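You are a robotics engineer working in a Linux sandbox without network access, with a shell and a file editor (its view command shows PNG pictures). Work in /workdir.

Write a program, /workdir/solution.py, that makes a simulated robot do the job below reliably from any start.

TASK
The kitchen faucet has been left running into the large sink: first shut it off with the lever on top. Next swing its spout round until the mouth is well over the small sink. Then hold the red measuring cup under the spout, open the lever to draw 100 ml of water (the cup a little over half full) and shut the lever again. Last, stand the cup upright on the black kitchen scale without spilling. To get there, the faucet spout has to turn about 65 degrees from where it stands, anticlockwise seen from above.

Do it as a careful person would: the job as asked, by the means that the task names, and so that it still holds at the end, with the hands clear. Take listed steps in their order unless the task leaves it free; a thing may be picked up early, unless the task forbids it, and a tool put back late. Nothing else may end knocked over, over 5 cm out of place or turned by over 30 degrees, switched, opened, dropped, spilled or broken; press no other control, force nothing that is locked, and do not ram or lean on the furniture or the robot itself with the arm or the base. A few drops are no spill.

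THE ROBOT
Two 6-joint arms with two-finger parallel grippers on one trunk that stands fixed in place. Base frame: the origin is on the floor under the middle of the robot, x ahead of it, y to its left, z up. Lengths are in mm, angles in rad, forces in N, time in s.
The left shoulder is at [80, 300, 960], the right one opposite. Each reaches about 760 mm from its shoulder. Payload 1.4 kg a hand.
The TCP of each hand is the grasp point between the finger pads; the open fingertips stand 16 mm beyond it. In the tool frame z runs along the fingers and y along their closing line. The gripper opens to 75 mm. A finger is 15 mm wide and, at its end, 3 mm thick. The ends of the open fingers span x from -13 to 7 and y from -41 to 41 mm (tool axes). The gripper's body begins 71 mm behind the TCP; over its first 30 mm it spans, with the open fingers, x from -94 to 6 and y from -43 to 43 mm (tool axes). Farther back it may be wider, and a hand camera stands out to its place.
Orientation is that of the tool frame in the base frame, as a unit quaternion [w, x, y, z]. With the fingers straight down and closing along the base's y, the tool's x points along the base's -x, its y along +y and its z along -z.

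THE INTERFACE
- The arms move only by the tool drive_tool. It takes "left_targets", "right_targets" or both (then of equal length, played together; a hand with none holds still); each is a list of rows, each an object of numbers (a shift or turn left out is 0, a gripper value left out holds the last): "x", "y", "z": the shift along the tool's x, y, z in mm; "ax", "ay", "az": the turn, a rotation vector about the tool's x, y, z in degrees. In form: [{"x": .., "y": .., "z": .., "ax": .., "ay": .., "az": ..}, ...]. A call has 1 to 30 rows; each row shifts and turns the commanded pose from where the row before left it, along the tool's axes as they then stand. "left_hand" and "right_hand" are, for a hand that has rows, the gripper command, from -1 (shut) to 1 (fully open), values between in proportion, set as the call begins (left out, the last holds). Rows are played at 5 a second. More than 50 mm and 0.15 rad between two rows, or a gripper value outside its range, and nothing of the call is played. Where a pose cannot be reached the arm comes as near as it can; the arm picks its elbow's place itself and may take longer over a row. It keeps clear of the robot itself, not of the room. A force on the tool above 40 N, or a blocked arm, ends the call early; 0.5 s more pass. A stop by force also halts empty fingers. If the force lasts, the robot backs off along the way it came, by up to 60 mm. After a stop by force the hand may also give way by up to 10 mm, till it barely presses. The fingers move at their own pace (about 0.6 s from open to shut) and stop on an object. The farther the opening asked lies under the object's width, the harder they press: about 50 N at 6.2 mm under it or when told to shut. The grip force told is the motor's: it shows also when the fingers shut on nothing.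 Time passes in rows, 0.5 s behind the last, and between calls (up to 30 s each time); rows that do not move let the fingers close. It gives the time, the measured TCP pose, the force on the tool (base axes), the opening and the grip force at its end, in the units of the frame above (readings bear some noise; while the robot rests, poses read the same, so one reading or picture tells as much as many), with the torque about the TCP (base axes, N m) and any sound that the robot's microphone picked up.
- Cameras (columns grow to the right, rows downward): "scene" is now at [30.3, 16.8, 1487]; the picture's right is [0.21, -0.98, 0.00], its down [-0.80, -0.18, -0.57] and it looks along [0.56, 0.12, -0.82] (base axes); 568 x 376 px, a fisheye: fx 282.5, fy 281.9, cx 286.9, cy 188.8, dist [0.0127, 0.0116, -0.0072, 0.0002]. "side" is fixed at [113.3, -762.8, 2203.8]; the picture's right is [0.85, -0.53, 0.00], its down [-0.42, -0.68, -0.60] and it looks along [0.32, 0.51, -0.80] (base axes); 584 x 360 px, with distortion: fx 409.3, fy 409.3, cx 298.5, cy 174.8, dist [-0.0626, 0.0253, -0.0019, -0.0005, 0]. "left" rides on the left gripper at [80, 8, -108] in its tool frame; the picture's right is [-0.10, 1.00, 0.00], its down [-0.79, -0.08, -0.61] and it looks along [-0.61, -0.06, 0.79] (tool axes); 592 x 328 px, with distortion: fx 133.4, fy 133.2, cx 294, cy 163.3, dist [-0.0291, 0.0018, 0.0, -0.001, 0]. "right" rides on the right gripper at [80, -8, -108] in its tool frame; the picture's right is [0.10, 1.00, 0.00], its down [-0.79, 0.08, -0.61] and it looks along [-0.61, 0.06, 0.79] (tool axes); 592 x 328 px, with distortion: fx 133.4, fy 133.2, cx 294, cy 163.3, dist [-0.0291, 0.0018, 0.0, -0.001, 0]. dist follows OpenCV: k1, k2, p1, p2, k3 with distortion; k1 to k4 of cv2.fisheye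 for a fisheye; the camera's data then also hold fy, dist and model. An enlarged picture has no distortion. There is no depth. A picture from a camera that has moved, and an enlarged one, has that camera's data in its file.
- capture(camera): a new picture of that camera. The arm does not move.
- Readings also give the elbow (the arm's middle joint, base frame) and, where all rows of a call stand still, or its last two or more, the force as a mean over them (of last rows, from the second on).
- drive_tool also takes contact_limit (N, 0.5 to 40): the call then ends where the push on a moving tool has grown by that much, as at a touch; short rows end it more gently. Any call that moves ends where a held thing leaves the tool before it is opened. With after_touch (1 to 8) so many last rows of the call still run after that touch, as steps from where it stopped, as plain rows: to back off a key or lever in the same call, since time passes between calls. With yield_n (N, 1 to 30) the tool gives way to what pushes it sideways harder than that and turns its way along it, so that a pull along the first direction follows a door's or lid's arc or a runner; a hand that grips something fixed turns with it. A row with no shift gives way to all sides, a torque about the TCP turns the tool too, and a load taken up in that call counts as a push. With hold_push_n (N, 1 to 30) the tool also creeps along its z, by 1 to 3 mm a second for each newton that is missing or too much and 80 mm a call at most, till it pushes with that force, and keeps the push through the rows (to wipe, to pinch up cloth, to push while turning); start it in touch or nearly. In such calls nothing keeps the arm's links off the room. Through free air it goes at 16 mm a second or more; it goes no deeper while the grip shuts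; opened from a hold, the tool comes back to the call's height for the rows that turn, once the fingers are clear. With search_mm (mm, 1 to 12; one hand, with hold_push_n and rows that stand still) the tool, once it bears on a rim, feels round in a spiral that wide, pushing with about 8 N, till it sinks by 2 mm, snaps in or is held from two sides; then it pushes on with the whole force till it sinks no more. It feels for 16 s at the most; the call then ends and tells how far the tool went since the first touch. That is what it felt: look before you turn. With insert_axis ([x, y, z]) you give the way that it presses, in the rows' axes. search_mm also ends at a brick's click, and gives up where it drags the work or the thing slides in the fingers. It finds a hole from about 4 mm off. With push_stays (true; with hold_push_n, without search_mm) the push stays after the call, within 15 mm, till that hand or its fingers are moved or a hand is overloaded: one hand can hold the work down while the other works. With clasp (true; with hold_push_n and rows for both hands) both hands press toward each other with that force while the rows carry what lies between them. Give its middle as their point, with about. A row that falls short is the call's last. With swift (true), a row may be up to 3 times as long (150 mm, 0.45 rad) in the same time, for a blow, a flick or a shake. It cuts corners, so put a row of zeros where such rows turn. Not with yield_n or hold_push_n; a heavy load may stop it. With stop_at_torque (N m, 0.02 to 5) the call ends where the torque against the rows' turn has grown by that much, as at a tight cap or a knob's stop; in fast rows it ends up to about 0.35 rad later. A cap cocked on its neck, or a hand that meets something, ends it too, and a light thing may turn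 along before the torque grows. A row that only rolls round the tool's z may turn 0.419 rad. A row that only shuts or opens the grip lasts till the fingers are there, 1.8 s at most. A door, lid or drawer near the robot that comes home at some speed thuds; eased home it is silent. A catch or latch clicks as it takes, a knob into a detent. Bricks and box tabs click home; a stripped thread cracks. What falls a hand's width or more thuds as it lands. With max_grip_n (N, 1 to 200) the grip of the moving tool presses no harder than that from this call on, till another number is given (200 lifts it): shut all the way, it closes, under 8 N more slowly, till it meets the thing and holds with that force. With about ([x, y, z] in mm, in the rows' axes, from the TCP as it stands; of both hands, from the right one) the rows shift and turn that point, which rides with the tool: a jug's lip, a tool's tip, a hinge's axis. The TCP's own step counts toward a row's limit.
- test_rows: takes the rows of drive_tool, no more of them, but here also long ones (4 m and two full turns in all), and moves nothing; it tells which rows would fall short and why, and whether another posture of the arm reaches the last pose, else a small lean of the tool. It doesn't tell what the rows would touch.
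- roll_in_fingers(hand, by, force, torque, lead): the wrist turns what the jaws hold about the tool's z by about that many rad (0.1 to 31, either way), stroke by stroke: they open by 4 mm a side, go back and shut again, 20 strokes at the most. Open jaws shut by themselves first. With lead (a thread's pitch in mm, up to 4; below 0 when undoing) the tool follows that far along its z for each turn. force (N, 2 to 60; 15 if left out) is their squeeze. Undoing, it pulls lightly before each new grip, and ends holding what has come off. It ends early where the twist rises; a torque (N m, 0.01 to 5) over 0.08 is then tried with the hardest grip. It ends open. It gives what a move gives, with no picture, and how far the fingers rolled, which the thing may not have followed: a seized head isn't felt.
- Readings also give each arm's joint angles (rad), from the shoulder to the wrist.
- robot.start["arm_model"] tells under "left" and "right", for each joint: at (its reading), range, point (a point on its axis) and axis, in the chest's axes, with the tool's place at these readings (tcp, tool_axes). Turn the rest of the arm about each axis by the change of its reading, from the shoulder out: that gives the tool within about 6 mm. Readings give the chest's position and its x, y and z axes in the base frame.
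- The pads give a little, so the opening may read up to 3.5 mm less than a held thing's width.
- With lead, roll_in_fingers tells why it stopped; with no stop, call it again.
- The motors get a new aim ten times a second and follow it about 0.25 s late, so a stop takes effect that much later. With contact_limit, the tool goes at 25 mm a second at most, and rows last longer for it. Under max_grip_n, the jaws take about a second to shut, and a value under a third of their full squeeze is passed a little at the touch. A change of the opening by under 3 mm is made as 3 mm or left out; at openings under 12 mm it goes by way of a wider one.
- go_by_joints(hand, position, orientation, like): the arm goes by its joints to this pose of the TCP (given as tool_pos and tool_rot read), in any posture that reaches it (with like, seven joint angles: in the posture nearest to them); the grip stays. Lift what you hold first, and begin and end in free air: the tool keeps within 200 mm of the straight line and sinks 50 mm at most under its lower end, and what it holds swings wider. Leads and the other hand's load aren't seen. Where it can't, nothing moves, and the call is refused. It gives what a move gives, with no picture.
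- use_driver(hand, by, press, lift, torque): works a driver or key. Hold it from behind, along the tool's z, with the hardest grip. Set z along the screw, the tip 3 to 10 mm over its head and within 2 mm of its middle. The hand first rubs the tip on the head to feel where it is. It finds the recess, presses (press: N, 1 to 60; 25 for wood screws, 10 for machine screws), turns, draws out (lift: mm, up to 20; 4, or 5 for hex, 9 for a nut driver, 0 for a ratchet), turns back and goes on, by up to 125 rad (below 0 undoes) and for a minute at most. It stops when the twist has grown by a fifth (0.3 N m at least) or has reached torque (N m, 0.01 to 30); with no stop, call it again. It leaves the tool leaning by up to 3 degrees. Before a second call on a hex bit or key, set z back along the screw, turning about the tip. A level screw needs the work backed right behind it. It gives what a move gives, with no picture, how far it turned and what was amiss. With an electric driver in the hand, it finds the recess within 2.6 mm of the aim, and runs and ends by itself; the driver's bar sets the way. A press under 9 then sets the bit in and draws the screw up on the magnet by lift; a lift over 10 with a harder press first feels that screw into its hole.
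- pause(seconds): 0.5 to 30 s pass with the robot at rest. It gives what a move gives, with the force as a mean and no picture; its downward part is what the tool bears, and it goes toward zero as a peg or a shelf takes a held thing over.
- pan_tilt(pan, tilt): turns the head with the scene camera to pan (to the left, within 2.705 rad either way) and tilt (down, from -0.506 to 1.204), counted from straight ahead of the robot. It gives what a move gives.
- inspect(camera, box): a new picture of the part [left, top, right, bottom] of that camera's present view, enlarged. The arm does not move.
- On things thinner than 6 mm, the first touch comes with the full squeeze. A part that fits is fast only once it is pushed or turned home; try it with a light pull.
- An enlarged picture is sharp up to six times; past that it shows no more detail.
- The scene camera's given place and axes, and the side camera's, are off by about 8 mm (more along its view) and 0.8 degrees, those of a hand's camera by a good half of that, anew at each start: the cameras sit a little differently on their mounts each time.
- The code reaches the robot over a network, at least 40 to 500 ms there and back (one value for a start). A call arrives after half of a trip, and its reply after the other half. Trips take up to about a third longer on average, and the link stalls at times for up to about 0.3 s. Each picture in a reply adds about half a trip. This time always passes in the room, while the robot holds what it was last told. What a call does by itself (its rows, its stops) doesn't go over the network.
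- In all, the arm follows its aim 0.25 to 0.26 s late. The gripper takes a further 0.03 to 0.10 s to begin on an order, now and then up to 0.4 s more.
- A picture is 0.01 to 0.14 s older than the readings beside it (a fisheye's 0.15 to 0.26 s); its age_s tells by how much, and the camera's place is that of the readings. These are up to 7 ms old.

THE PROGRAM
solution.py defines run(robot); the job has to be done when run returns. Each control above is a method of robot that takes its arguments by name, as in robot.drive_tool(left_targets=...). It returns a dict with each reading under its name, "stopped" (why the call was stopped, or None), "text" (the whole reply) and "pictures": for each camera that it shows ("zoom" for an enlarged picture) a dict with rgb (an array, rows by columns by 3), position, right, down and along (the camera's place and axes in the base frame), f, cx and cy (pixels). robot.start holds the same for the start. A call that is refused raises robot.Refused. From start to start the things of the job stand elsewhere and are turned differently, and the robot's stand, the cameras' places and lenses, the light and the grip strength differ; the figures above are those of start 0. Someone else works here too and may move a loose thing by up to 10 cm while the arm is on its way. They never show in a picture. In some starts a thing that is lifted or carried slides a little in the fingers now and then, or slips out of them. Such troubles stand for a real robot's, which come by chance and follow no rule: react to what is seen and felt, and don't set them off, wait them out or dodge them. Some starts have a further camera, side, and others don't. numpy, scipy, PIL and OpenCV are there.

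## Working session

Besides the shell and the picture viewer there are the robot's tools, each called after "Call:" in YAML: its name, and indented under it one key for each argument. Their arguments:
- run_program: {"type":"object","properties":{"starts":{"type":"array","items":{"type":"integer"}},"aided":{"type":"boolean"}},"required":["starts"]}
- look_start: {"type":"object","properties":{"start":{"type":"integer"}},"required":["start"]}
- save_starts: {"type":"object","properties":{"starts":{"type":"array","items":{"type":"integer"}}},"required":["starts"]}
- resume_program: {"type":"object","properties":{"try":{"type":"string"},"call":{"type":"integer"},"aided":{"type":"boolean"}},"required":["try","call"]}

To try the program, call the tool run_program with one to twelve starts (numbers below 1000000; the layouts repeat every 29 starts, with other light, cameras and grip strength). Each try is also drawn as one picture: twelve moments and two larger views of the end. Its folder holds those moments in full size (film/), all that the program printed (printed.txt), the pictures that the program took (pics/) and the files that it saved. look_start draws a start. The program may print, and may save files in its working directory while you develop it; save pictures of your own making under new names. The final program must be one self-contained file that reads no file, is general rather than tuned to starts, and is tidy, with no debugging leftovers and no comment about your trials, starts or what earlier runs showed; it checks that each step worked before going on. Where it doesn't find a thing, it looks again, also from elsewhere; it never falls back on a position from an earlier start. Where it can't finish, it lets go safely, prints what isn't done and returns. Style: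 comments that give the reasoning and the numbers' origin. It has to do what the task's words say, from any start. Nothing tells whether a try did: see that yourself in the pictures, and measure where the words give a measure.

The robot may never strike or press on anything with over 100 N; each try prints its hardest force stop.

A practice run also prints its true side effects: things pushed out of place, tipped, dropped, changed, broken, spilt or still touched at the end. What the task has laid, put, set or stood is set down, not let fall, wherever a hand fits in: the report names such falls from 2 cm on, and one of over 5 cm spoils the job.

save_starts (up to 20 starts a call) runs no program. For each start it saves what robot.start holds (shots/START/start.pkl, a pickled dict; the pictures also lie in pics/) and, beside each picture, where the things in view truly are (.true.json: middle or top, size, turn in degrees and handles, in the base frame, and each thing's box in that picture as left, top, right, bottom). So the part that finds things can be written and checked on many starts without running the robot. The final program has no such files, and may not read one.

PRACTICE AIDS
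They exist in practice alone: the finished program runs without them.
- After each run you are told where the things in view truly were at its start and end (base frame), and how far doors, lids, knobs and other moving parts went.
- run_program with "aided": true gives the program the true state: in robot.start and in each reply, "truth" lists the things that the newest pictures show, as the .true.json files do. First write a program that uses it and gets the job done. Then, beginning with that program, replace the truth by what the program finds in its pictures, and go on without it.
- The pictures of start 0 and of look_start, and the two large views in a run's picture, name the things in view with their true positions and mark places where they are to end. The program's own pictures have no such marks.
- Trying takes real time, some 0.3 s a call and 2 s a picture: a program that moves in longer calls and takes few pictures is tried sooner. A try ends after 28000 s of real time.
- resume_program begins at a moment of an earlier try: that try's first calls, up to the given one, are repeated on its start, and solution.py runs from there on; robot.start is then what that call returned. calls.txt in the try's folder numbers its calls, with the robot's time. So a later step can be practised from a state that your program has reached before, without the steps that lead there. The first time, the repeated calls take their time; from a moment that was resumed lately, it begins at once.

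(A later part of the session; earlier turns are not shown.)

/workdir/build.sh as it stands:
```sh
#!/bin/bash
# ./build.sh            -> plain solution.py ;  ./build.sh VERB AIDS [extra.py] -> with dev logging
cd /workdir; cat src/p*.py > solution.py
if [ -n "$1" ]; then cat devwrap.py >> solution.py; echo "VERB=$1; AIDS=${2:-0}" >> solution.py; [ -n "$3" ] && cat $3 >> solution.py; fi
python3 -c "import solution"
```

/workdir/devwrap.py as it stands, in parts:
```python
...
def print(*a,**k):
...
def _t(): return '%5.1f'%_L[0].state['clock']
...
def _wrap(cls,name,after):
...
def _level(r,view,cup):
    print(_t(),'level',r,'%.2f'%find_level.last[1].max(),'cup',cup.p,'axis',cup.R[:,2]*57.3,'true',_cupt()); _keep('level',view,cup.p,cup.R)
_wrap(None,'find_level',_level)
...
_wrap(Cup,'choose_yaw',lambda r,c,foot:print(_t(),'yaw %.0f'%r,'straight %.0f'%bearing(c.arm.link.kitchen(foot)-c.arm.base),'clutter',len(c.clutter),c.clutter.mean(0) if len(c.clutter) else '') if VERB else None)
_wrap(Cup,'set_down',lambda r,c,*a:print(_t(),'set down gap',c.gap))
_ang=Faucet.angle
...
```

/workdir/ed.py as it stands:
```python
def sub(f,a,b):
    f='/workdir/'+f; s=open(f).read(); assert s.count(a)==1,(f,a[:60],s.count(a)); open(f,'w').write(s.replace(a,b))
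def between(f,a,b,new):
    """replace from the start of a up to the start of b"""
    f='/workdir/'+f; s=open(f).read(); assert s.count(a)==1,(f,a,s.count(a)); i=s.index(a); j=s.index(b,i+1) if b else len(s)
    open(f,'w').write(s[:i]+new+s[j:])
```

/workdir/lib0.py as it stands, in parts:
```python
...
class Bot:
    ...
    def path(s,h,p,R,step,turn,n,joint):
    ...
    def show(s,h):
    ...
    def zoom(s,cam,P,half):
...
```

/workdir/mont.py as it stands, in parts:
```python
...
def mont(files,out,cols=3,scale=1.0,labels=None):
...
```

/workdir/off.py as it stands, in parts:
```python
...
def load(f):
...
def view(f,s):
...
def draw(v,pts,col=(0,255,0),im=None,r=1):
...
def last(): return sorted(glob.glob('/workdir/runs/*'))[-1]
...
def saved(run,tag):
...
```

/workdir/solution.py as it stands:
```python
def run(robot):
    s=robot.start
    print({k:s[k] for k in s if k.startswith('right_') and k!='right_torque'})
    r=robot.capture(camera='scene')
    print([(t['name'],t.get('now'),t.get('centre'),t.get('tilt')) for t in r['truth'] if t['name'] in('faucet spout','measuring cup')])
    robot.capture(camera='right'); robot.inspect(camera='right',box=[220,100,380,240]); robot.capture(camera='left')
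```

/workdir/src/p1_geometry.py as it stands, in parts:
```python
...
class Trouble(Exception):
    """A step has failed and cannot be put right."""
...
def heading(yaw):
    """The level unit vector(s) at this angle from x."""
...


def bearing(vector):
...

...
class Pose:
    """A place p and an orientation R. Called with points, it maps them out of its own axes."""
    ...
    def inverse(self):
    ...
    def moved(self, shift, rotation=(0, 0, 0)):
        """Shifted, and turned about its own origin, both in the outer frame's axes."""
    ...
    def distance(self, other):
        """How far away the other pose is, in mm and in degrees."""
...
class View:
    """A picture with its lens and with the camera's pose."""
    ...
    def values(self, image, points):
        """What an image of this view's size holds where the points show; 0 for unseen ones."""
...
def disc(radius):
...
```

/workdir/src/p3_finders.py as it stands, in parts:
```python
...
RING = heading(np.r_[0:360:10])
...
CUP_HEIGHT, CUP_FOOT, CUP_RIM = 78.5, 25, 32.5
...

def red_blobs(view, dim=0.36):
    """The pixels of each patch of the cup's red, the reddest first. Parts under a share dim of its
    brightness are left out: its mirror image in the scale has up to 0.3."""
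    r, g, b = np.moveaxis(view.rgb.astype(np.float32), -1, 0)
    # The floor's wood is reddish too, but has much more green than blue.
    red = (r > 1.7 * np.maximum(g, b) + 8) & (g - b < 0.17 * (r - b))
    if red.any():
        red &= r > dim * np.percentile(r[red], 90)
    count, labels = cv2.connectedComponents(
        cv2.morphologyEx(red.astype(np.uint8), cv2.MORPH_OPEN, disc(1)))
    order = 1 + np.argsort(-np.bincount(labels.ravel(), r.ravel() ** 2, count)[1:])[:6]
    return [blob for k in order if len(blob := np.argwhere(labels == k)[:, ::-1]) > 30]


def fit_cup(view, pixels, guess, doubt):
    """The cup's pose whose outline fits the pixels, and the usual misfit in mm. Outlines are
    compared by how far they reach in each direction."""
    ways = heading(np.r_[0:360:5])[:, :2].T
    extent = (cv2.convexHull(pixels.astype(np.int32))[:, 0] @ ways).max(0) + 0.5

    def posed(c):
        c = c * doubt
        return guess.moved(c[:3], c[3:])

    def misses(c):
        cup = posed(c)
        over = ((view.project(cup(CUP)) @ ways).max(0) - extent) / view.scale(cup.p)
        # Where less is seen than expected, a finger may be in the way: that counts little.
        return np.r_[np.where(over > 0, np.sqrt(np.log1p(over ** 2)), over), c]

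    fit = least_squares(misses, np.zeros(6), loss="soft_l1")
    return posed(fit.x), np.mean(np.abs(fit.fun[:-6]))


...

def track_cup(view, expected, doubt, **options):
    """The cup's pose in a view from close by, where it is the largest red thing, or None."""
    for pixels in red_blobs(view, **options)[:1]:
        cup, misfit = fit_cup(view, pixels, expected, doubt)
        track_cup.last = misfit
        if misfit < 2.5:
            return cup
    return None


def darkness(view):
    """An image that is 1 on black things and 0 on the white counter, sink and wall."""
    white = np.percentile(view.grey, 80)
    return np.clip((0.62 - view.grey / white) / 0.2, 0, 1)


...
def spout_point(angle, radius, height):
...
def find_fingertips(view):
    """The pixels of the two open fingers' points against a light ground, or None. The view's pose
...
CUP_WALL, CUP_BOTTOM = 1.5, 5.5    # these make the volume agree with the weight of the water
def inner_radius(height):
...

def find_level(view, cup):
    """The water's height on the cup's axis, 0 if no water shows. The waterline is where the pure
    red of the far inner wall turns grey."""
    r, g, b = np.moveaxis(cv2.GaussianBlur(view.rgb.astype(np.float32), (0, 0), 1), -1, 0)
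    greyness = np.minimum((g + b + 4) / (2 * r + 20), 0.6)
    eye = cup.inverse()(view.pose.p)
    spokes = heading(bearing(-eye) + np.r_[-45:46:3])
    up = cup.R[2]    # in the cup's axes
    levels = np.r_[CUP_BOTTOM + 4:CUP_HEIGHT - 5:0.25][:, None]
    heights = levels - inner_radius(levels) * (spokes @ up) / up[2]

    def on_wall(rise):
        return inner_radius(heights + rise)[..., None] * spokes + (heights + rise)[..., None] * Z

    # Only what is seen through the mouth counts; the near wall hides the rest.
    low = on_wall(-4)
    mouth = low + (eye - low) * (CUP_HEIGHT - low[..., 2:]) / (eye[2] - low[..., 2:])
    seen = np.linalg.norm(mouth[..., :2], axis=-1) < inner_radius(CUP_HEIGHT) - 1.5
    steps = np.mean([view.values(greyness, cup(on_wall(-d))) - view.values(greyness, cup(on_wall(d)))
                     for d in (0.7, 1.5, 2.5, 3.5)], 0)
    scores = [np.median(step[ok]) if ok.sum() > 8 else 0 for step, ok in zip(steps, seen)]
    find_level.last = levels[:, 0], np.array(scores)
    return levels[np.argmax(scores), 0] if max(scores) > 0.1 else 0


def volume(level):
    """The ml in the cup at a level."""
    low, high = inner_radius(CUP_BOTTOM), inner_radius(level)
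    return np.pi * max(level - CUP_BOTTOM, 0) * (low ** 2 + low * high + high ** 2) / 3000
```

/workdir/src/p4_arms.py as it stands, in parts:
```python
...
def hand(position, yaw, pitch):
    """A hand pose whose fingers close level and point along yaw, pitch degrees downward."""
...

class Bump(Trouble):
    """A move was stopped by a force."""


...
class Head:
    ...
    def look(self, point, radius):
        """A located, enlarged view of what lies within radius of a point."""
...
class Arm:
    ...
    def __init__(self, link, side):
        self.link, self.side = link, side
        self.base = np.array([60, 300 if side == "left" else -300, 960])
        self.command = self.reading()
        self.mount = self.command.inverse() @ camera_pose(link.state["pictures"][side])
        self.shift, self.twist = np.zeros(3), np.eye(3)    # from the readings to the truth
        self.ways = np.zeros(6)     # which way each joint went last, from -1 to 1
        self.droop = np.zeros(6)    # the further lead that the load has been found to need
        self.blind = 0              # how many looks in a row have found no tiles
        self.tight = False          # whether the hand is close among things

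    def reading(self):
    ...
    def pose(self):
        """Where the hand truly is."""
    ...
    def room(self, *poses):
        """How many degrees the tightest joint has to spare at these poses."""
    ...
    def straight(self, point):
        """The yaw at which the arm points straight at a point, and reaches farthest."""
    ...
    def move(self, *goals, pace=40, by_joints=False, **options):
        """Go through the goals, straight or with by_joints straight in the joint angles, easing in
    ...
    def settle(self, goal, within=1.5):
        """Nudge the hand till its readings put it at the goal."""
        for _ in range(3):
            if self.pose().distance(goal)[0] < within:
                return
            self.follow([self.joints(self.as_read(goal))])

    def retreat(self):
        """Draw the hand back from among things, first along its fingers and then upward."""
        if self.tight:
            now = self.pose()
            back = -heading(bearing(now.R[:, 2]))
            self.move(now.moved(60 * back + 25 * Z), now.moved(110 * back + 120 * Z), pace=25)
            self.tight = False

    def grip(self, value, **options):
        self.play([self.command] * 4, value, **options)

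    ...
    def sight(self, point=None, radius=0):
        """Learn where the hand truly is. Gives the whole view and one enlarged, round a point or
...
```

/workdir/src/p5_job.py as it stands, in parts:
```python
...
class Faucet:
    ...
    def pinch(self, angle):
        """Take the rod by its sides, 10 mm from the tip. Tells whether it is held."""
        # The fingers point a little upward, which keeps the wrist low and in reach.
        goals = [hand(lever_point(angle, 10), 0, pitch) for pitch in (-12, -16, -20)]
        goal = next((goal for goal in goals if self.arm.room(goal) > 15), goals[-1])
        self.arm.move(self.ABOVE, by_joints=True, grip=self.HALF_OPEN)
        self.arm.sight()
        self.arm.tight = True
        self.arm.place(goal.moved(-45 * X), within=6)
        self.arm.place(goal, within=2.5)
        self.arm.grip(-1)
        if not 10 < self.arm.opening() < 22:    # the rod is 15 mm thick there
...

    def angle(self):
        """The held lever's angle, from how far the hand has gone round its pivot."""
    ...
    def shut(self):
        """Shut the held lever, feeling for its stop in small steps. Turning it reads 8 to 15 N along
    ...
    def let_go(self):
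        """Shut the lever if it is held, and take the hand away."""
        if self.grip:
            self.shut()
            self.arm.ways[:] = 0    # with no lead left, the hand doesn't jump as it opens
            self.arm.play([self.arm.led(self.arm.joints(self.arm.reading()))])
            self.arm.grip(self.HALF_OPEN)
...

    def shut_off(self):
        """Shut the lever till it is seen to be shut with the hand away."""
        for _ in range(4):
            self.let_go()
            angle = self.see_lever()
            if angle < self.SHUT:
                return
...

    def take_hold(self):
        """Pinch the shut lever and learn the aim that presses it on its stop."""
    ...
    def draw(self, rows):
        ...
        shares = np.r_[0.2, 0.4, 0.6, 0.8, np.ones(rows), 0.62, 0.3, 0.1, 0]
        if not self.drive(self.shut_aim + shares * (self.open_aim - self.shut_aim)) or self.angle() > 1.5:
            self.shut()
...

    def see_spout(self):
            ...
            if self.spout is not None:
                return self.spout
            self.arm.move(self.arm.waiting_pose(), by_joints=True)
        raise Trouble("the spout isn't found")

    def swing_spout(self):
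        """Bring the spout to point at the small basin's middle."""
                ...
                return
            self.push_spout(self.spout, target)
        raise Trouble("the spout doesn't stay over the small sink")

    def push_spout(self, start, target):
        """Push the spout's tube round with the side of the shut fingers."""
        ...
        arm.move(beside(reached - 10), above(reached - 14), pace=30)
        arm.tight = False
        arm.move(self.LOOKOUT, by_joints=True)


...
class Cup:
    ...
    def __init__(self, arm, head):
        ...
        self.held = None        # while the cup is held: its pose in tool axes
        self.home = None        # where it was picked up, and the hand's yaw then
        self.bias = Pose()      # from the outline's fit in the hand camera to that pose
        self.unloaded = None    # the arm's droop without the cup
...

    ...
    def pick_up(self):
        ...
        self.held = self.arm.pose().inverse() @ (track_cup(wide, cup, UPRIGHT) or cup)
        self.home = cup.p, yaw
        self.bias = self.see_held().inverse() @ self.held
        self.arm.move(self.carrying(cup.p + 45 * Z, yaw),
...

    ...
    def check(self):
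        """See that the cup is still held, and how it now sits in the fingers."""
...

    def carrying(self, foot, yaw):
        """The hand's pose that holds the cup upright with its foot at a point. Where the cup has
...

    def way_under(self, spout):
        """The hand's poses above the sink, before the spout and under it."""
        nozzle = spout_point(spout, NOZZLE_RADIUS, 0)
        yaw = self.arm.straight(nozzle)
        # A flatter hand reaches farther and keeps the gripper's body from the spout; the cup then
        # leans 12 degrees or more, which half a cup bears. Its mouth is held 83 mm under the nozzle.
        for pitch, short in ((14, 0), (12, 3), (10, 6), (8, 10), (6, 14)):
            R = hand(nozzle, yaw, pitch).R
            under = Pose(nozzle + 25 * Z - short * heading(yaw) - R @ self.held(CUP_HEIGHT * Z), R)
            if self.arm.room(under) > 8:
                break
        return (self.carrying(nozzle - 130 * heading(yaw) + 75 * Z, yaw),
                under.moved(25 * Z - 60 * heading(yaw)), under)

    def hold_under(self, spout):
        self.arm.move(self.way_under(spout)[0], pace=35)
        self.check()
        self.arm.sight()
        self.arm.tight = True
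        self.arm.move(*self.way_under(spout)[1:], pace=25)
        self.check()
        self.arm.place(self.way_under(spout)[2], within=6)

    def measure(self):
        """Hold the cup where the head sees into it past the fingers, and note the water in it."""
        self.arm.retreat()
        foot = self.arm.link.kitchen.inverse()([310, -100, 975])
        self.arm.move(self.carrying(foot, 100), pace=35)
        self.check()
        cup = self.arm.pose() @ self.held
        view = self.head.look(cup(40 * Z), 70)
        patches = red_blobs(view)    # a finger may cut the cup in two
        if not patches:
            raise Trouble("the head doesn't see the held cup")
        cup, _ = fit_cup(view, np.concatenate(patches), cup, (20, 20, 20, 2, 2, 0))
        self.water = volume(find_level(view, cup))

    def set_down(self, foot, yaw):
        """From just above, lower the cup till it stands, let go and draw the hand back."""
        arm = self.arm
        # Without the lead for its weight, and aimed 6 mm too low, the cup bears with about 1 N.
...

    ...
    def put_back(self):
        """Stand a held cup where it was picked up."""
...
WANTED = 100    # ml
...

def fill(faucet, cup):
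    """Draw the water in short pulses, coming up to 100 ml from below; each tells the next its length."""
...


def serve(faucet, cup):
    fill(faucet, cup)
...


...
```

View /workdir/v/a.png

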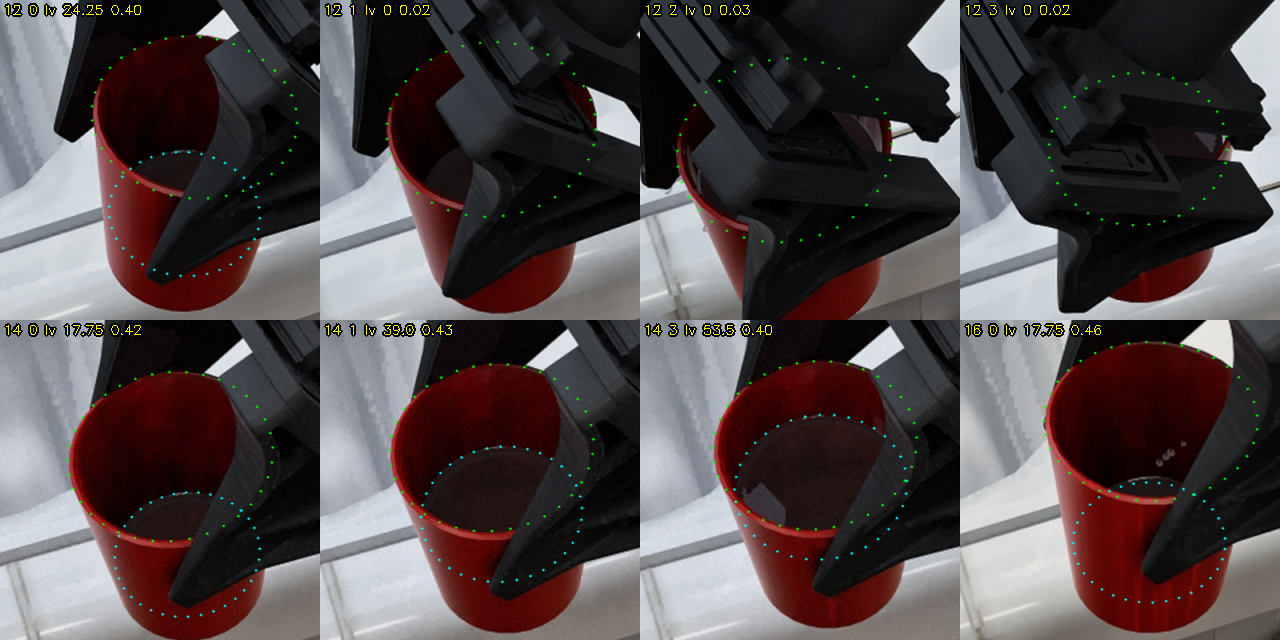

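```bash
cd /workdir
cat > t10.py <<'E'
from off import *
ims=[];labs=[]
for run,a,b in (('019_start10','007_left','008_zoom'),('019_start12','009_right','010_zoom'),('019_start13','010_left','011_zoom')):
    w=load(f'runs/{run}/pics/{a}'); z=load(f'runs/{run}/pics/{b}')
    sg=1 if 'left' in a else -1
    M=Pose([80,8*sg,-108],Rotation.from_matrix(np.array([[-.10*sg,1,0],[-.79,-.08*sg,-.61],[-.61,-.06*sg,.79]]).T).as_matrix())
    v=View(z,M); tips=find_fingertips(v); im=draw(v,FINGERTIPS,r=3)
    for t in tips: cv2.circle(im,tuple(int(k) for k in t),3,(0,0,255),-1)
    ims.append(im); labs.append(run+a)
for r in ('019_start14','019_start16'):
    f=sorted(glob.glob(f'runs/{r}/pics/*zoom.png'))[-1]; ims.append(cv2.resize(cv2.imread(f),(328,328))); labs.append(r)
mont(ims,'v/a.png',3,.7,labels=labs)
E
python3 t10.py
```

```text
(no output)
```

View /workdir/v/a.png

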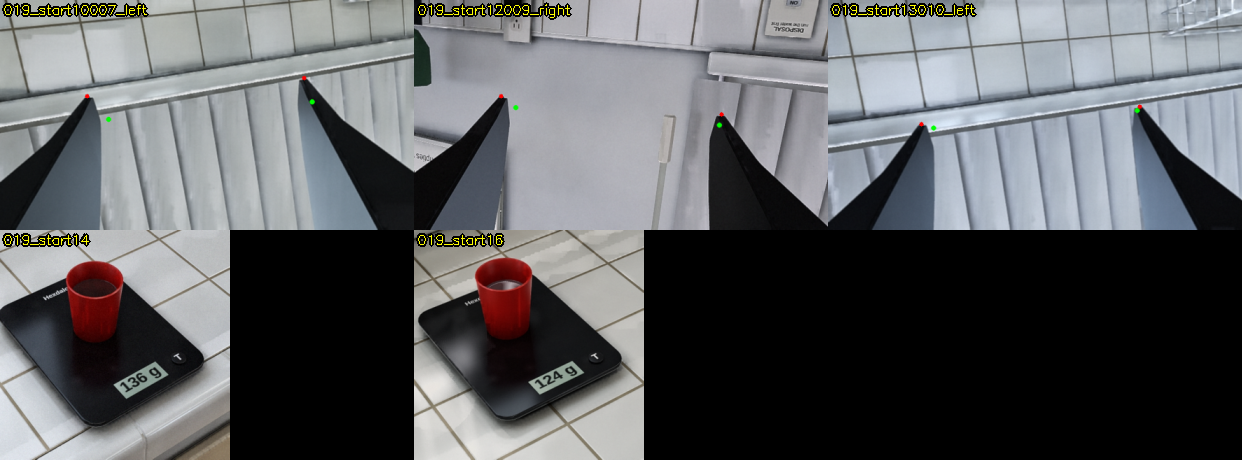

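```bash
cd /workdir && python3 - <<'E'
import sys; sys.path.insert(0,'/workdir')
from ed import *
f='src/p3_finders.py'
between(f,'def red_blobs(view, dim=0.36):','def fit_cup(','''def patches(mask, weights):
    """The pixels of the mask's six weightiest patches, the weightiest first; specks are left out."""
    count, labels = cv2.connectedComponents(
        cv2.morphologyEx(mask.astype(np.uint8), cv2.MORPH_OPEN, disc(1)))
    order = 1 + np.argsort(-np.bincount(labels.ravel(), weights.ravel(), count)[1:])[:6]
    return [patch for k in order if (patch := labels == k).sum() > 30]


def red_blobs(view, dim=0.36):
    """The pixels of each patch of the cup's red, the reddest first. Parts under a share dim of a
    patch's brightness are left out: the cup's mirror image in the scale has up to 0.3."""
    r, g, b = np.moveaxis(view.rgb.astype(np.float32), -1, 0)
    # The floor's wood is reddish too, but has much more green than blue.
    red = (r > 1.7 * np.maximum(g, b) + 8) & (g - b < 0.17 * (r - b))
    return [np.argwhere(part)[:, ::-1] for patch in patches(red, r ** 2)
            for part in patches(patch & (r > dim * np.percentile(r[patch], 90)), r ** 2)[:1]]


''')
between(f,'def track_cup(view','def darkness(','''def track_cup(view, expected, doubt, **options):
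    """The cup's pose in a view from close by, or None. Other red things are told from it by their
    outline and by where they show."""
    for pixels in red_blobs(view, **options):
        cup, misfit = fit_cup(view, pixels, expected, doubt)
        track_cup.last = misfit
        if misfit < 1.5 and expected.distance(cup)[0] < 150:    # the cup fits within 0.3 to 1 mm
            return cup
    return None


''')
between(f,'def find_level(view, cup):','def volume(level):','''def find_level(view, cup):
    """The water's height on the cup's axis: 0 if no water shows, None if the hand hides the mouth.
    The waterline is where the pure red of the far inner wall turns grey."""
    r, g, b = np.moveaxis(cv2.GaussianBlur(view.rgb.astype(np.float32), (0, 0), 1), -1, 0)
    greyness = (g + b + 4) / (2 * r + 20)    # the wall has under 0.25, water 0.6, the hand 0.8 or more
    opening = np.concatenate([RING * radius for radius in (12, 20, 26)]) + CUP_HEIGHT * Z
    find_level.open = np.mean(view.values(greyness, cup(opening)) < 0.68)
    if find_level.open < 0.45:
        return None
    greyness = np.minimum(greyness, 0.6)
    eye = cup.inverse()(view.pose.p)
    spokes = heading(bearing(-eye) + np.r_[-45:46:3])
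    up = cup.R[2]    # in the cup's axes
    levels = np.r_[CUP_BOTTOM + 4:CUP_HEIGHT - 5:0.25][:, None]
    heights = levels - inner_radius(levels) * (spokes @ up) / up[2]

    def on_wall(rise):
        return inner_radius(heights + rise)[..., None] * spokes + (heights + rise)[..., None] * Z

    below, above = (np.mean([view.values(greyness, cup(on_wall(side * d))) for d in (0.7, 1.5, 2.5, 3.5)], 0)
                    for side in (-1, 1))
    # Only what is seen through the mouth and past the finger counts.
    low = on_wall(-4)
    mouth = low + (eye - low) * (CUP_HEIGHT - low[..., 2:]) / (eye[2] - low[..., 2:])
    seen = (np.linalg.norm(mouth[..., :2], axis=-1) < inner_radius(CUP_HEIGHT) - 1.5) & (above < 0.45)
    scores = [np.median(step[ok]) if ok.sum() > 8 else 0 for step, ok in zip(below - above, seen)]
    find_level.last = levels[:, 0], np.array(scores)
    return levels[np.argmax(scores), 0] if max(scores) > 0.1 else 0


''')
E
cat > t10.py <<'E'
from off import *
for run in sorted(glob.glob('runs/01[3-9]*')):
    try: L=saved(run,'level')
    except Exception: continue
    o=[]
    for v,ex in L[:8]:
        cup=Pose(ex[0],ex[1]); lv=find_level(v,cup); o.append('%s(%.2f,%.2f)'%(lv,find_level.open,find_level.last[1].max() if lv is not None else 0))
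    if o: print(run[5:],*o)
E
python3 t10.py
```

```text
013_start3 31.25(0.95,0.42) 53.5(0.94,0.36) 72.5(0.88,0.30)
015_start15 29.5(0.84,0.49) 44.5(0.90,0.49) 46.75(0.94,0.41)
015_start24 32.75(0.75,0.47)
017_start20 32.5(0.87,0.49) 43.25(0.68,0.50) 50.0(0.67,0.50)
017_start24 34.0(0.86,0.47) 48.5(0.86,0.44) 62.0(0.70,0.42)
017_start5 42.75(0.87,0.45) 51.75(0.84,0.43)
018_start6 0(0.93,0.02)
018_start8 0(0.93,0.02)
018_start9 0(0.89,0.02)
019_start12 24.25(0.61,0.43) None(0.44,0.00) None(0.31,0.00) None(0.43,0.00) None(0.41,0.00) None(0.39,0.00) None(0.36,0.00) None(0.35,0.00)
019_start14 18.0(0.89,0.44) 39.0(0.91,0.43) 49.5(0.90,0.41) 53.5(0.90,0.40)
019_start16 17.75(0.89,0.46) 34.0(0.79,0.46) 49.75(0.68,0.43)
```

```bash
cd /workdir && cat > t10.py <<'E'
from off import *
ims=[];labs=[]
for run,ks in (('015_start15',(1,2)),('017_start20',(1,2))):
    L=saved('runs/'+run,'level')
    for k in ks:
        v,ex=L[k]; cup=Pose(ex[0],ex[1]); lv=find_level(v,cup)
        im=draw(v,cup(RING*CUP_RIM+CUP_HEIGHT*Z)); 
        if lv: im=draw(v,cup(RING*inner_radius(lv)+lv*Z),(255,255,0),im)
        ims.append(im[60:380,100:420]); labs.append(f'{run[-2:]} {k} lv {lv} {find_level.last[1].max():.2f}')
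        a,s=find_level.last; print(run,k,[(x,round(y,2)) for x,y in zip(a[::6].tolist(),s[::6].tolist()) if y>.1])
mont(ims,'v/a.png',4,1,labels=labs)
E
python3 t10.py
```

```text
015_start15 1 [(42.5, 0.24), (44.0, 0.48), (45.5, 0.41), (47.0, 0.2)]
015_start15 2 [(45.5, 0.31), (47.0, 0.39), (48.5, 0.28), (50.0, 0.31), (51.5, 0.29), (53.0, 0.2)]
017_start20 1 [(41.0, 0.24), (42.5, 0.46), (44.0, 0.45), (45.5, 0.23)]
017_start20 2 [(48.5, 0.31), (50.0, 0.5), (51.5, 0.35), (53.0, 0.15)]
```

View /workdir/v/a.png

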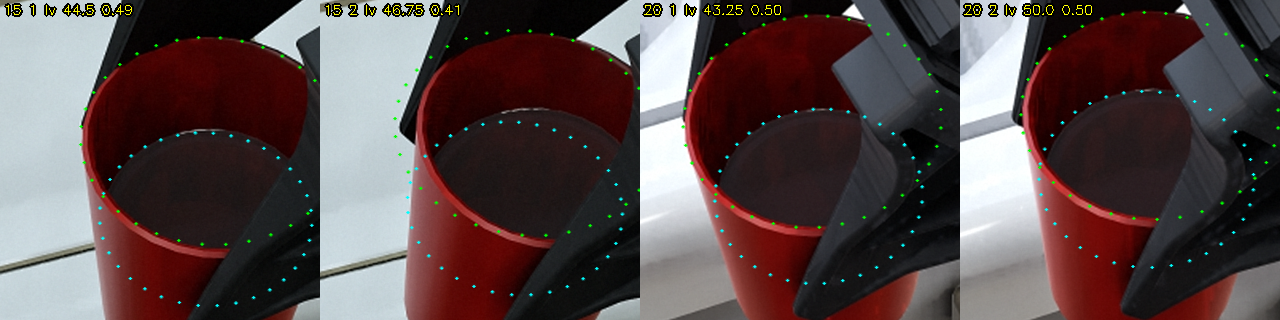

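```bash
cd /workdir && python3 - <<'E'
import sys; sys.path.insert(0,'/workdir')
from ed import *
f='src/p3_finders.py'
between(f,'def find_level(view, cup):','def volume(level):','''def find_level(view, cup):
    """The water's height on the cup's axis: 0 if no water shows, None if the hand hides the mouth.
    The waterline is where the pure red of the far inner wall turns grey."""
    r, g, b = np.moveaxis(cv2.GaussianBlur(view.rgb.astype(np.float32), (0, 0), 1), -1, 0)
    opening = np.concatenate([RING * radius for radius in (12, 20, 26)]) + CUP_HEIGHT * Z
    find_level.open = view.values(r > 1.1 * np.maximum(g, b) + 2, cup(opening)).mean()
    if find_level.open < 0.45:    # even the water has a reddish cast; the hand has none
        return None
    greyness = np.minimum((g + b + 4) / (2 * r + 20), 0.6)
    eye = cup.inverse()(view.pose.p)
    spokes = heading(bearing(-eye) + np.r_[-45:46:3])
    up = cup.R[2]    # in the cup's axes
    levels = np.r_[CUP_BOTTOM + 4:CUP_HEIGHT - 5:0.25][:, None]
    heights = levels - inner_radius(levels) * (spokes @ up) / up[2]

    def on_wall(rise):
        return inner_radius(heights + rise)[..., None] * spokes + (heights + rise)[..., None] * Z

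    # Only what is seen through the mouth counts; the near wall hides the rest.
    low = on_wall(-4)
    mouth = low + (eye - low) * (CUP_HEIGHT - low[..., 2:]) / (eye[2] - low[..., 2:])
    seen = np.linalg.norm(mouth[..., :2], axis=-1) < inner_radius(CUP_HEIGHT) - 1.5
    steps = seen * np.mean([view.values(greyness, cup(on_wall(-d))) - view.values(greyness, cup(on_wall(d)))
                            for d in (0.7, 1.5, 2.5, 3.5)], 0)
    # Each line down the wall names a level. The finger's edge and drops scatter theirs; water doesn't.
    votes = levels[steps.argmax(0), 0][steps.max(0) > 0.2]
    agree = np.abs(votes - votes[:, None]) < 3
    find_level.last = levels[:, 0], np.array([agree.sum(1).max(initial=0)])
    if agree.sum(1).max(initial=0) < 9:
        return 0
    return np.median(votes[agree[agree.sum(1).argmax()]])


''')
E
cat > t10.py <<'E'
from off import *
rng=np.random.default_rng(0)
for run in sorted(glob.glob('runs/01[3-9]*')):
    try: L=saved(run,'level')
    except Exception: continue
    o=[]
    for v,ex in L[:4]:
        cup=Pose(ex[0],ex[1]); lv=find_level(v,cup); s='%s(%.2f,%d)'%(lv,find_level.open,find_level.last[1].max() if lv is not None else 0)
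        P=np.concatenate(red_blobs(v)); r=[]
        for k in range(8):
            c,m=fit_cup(v,P,cup.moved(rng.normal(0,8,3),rng.normal(0,1.5,3)),(20,20,20,2,2,0)); r.append(find_level(v,c))
        r=[x for x in r if x is not None]
        o.append(s+('[%.1f..%.1f m%.2f]'%(min(r),max(r),m) if r else ''))
    if o: print(run[5:],*o)
E
python3 t10.py
```

```text
013_start3 31.25(0.96,29)[31.5..31.5 m0.32] 54.0(0.96,31)[54.0..54.2 m0.34] 72.25(0.94,31)[72.0..72.8 m0.34]
015_start15 29.25(0.85,28)[29.2..29.5 m0.40] 44.5(0.90,31)[44.2..44.8 m0.41] 50.5(0.94,24)[51.0..51.8 m0.51]
015_start24 32.75(0.75,24)[33.0..33.2 m0.57]
017_start20 32.75(0.88,30)[32.8..32.8 m0.43] 43.125(0.70,20)[42.8..43.1 m0.47] 50.0(0.65,18)[49.8..50.2 m0.54]
017_start24 34.0(0.86,28)[34.0..34.0 m0.48] 48.75(0.87,31)[48.5..48.8 m0.49] 62.25(0.70,21)[61.5..62.2 m0.62]
017_start5 43.25(0.89,31)[43.2..43.2 m0.40] 51.75(0.88,31)[51.5..51.8 m0.40]
018_start6 0(0.93,1)[0.0..0.0 m0.33]
018_start8 0(0.93,1)[0.0..0.0 m0.30]
018_start9 0(0.89,1)[0.0..0.0 m0.37]
019_start12 24.25(0.57,18)[24.5..25.0 m0.71] None(0.26,0) None(0.08,0) None(0.08,0)
019_start14 17.75(0.89,26)[17.8..18.8 m0.45] 39.0(0.92,31)[39.0..39.0 m0.45] 49.75(0.91,31)[49.8..49.8 m0.43] 53.5(0.90,31)[53.2..53.5 m0.43]
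019_start16 18.0(0.89,16)[0.0..18.2 m0.34] 34.0(0.79,25)[33.8..33.8 m0.51] 49.5(0.62,22)[48.9..49.5 m0.60]
```

```bash
cd /workdir && python3 - <<'E'
import sys; sys.path.insert(0,'/workdir')
from ed import *
f='src/p4_arms.py'
sub(f,"        self.tight = False          # whether the hand is close among things\n",
      "        self.way_out = ()           # while the hand is among things: steps back and up, in mm\n")
between(f,'    def retreat(self):','    def grip(self','''    def retreat(self):
        """Draw the hand back from among things."""
        if self.way_out:
            now = self.pose()
            ahead = heading(bearing(now.R[:, 2]))
            self.move(*[now.moved(up * Z - back * ahead) for back, up in self.way_out], pace=25)
            self.way_out = ()

''')
sub(f,"class Bump(Trouble):",'''BACK_AND_UP = (60, 25), (110, 120)    # the usual way out: along the fingers first, then upward


class Bump(Trouble):''')
s=open('/workdir/src/p5_job.py').read()
s=s.replace('arm.tight = True','arm.way_out = BACK_AND_UP').replace('arm.tight = False','arm.way_out = ()')
open('/workdir/src/p5_job.py','w').write(s)
f='src/p5_job.py'
sub(f,"""        if self.grip:
            self.shut()
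            self.arm.ways""","""        if self.grip:
            if self.aim > self.shut_aim or self.angle() > self.SHUT:
                self.shut()
            self.arm.ways""")
sub(f,"""        for _ in range(3):
            if self.grip or self.pinch(0):
                return self.shut()
            self.shut_off()
""","""        for _ in range(3):
            if self.grip:
                return
            if self.pinch(0):
                return self.shut()
            self.shut_off()
""")
sub(f,"self.angle() > 1.5:","self.angle() > self.SHUT:")
sub(f,"""                return self.spout
            self.arm.move(""","""                return self.spout
            self.let_go()
            self.arm.move(""")
sub(f,"""                return
            self.push_spout(""","""                return
            self.let_go()
            self.push_spout(""")
sub(f,"""        self.home = None        # where it was picked up, and the hand's yaw then
""","""        self.taken = None       # that pose as it was picked up
        self.home = None        # where that was, and the hand's yaw then
""")
sub(f,"        self.home = cup.p, yaw\n","        self.taken, self.home = self.held, (cup.p, yaw)\n")
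sub(f,"""    def carrying(self, foot, yaw):""","""    def has_slid(self):
        \"\"\"Whether the cup has slid so far that the hand would come over its mouth.\"\"\"
        rim = CUP_HEIGHT * Z
        return np.linalg.norm(self.held(rim) - self.taken(rim)) > 16 or self.held.distance(self.taken)[1] > 12

    def carrying(self, foot, yaw):""")
between(f,'    def way_under(self, spout):','    def set_down(','''    def way_under(self, spout):
        """The hand's poses above the sink, before the spout and under it."""
        nozzle = spout_point(spout, NOZZLE_RADIUS, 0)
        yaw = self.arm.straight(nozzle)
        # A flatter hand reaches farther; the cup then leans 12 degrees or more, which half a cup
        # bears. The gripper's body tops the TCP by 108 mm, so the TCP goes 14 mm down into the sink:
        # the body then passes under the nozzle, wherever the cup sits in the fingers.
        for pitch, short in ((14, 0), (12, 3), (10, 6), (8, 10), (6, 14)):
            under = hand(nozzle - short * heading(yaw) - 14 * Z, yaw, pitch)
            under = under.moved(-(under.R @ self.held(CUP_HEIGHT * Z)) * [1, 1, 0])
            if self.arm.room(under) > 8:
                break
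        return (self.carrying(nozzle - 100 * heading(yaw) + 70 * Z, yaw),
                under.moved(12 * Z - 42 * heading(yaw)), under)

    def hold_under(self, spout):
        self.arm.move(self.way_under(spout)[0], pace=35)
        self.check()
        self.arm.sight()
        self.arm.way_out = (42, 12), (90, 140)    # between the nozzle and the sink's front wall
        self.arm.move(*self.way_under(spout)[1:], pace=25)
        self.check()
        self.arm.place(self.way_under(spout)[2], within=6)

    def measure(self):
        """Hold the cup where the head sees into it past the fingers, and note the water in it. It
        stays unknown where the hand hides it."""
        self.arm.retreat()
        place = self.arm.link.kitchen.inverse()([310, -100, 1030])
        for pitch in (self.GRIP_PITCH, self.GRIP_PITCH - 9):    # a flatter hand hides less
            self.arm.move(hand(place, 100, pitch), pace=35)
            self.check()
            cup = self.arm.pose() @ self.held
            view = self.head.look(cup(40 * Z), 70)
            parts = red_blobs(view)    # a finger may cut the cup in two
            if parts:
                cup, misfit = fit_cup(view, np.concatenate(parts), cup, (20, 20, 20, 2, 2, 0))
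                level = find_level(view, cup)
                if misfit < 1.2 and level is not None:
                    self.water = volume(level)
                    return

''')
between(f,'def fill(faucet, cup):','def serve(','''def gauge(cup):
    """The ml in the cup. It is picked up if need be, and anew where it has slid in the fingers."""
    for _ in range(3):
        if not cup.held:
            cup.pick_up()
        if cup.water is None:
            cup.measure()
        if cup.water is not None and not cup.has_slid():
            return cup.water
        cup.put_back()
    raise Trouble("the water in the cup can't be seen")


def fill(faucet, cup):
    """Draw the water in short pulses, coming up to 100 ml from below; each tells the next its length."""
    water, per_row, dry = gauge(cup), 7.0, 0    # ml a row: on the high side till it has been measured
    while water < WANTED - 5:
        if dry == 3:
            raise Trouble("no water comes into the cup")
        # The flow varies by 15 in 100, so only a small rest is drawn in full. The lever's ways up
        # and down let through as much as a row and a half.
        missing = WANTED - water
        rows = int(np.clip(round(max(0.7 * missing, min(missing, 25)) / per_row - 1.5), 1, 20))
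        faucet.swing_spout()
        cup.hold_under(faucet.spout)
        faucet.take_hold()
        cup.water = None
        faucet.draw(rows)
        before, water = water, gauge(cup)
        print(f"the cup holds {water:.0f} ml", rows, faucet.open_aim)
        per_row = max(water - before, 0) / (rows + 1.5)
        dry += per_row < 0.5
        if not 2.5 < per_row < 6:
            change = np.clip((4.5 - per_row) / 1.4, -2, 2)    # a degree adds 1.4 ml a row
            faucet.open_aim = min(faucet.open_aim + change, 14)
            per_row = max(per_row + 1.4 * change, 5)
    faucet.swing_spout()
    faucet.shut_off()


''')
sub('devwrap.py',"print(_t(),'level',r,'%.2f'%find_level.last[1].max(),","print(_t(),'level',r,'open %.2f'%find_level.open,find_level.last[1] if r is not None else '',")
sub('devwrap.py',"_wrap(Cup,'set_down'","_wrap(Cup,'put_back',lambda r,c:print('put back'))\n_wrap(Cup,'set_down'")
E
grep -n "tight" src/*.py; ./build.sh 2 0
```

```text
src/p4_arms.py:133:        """How many degrees the tightest joint has to spare at these poses."""
```

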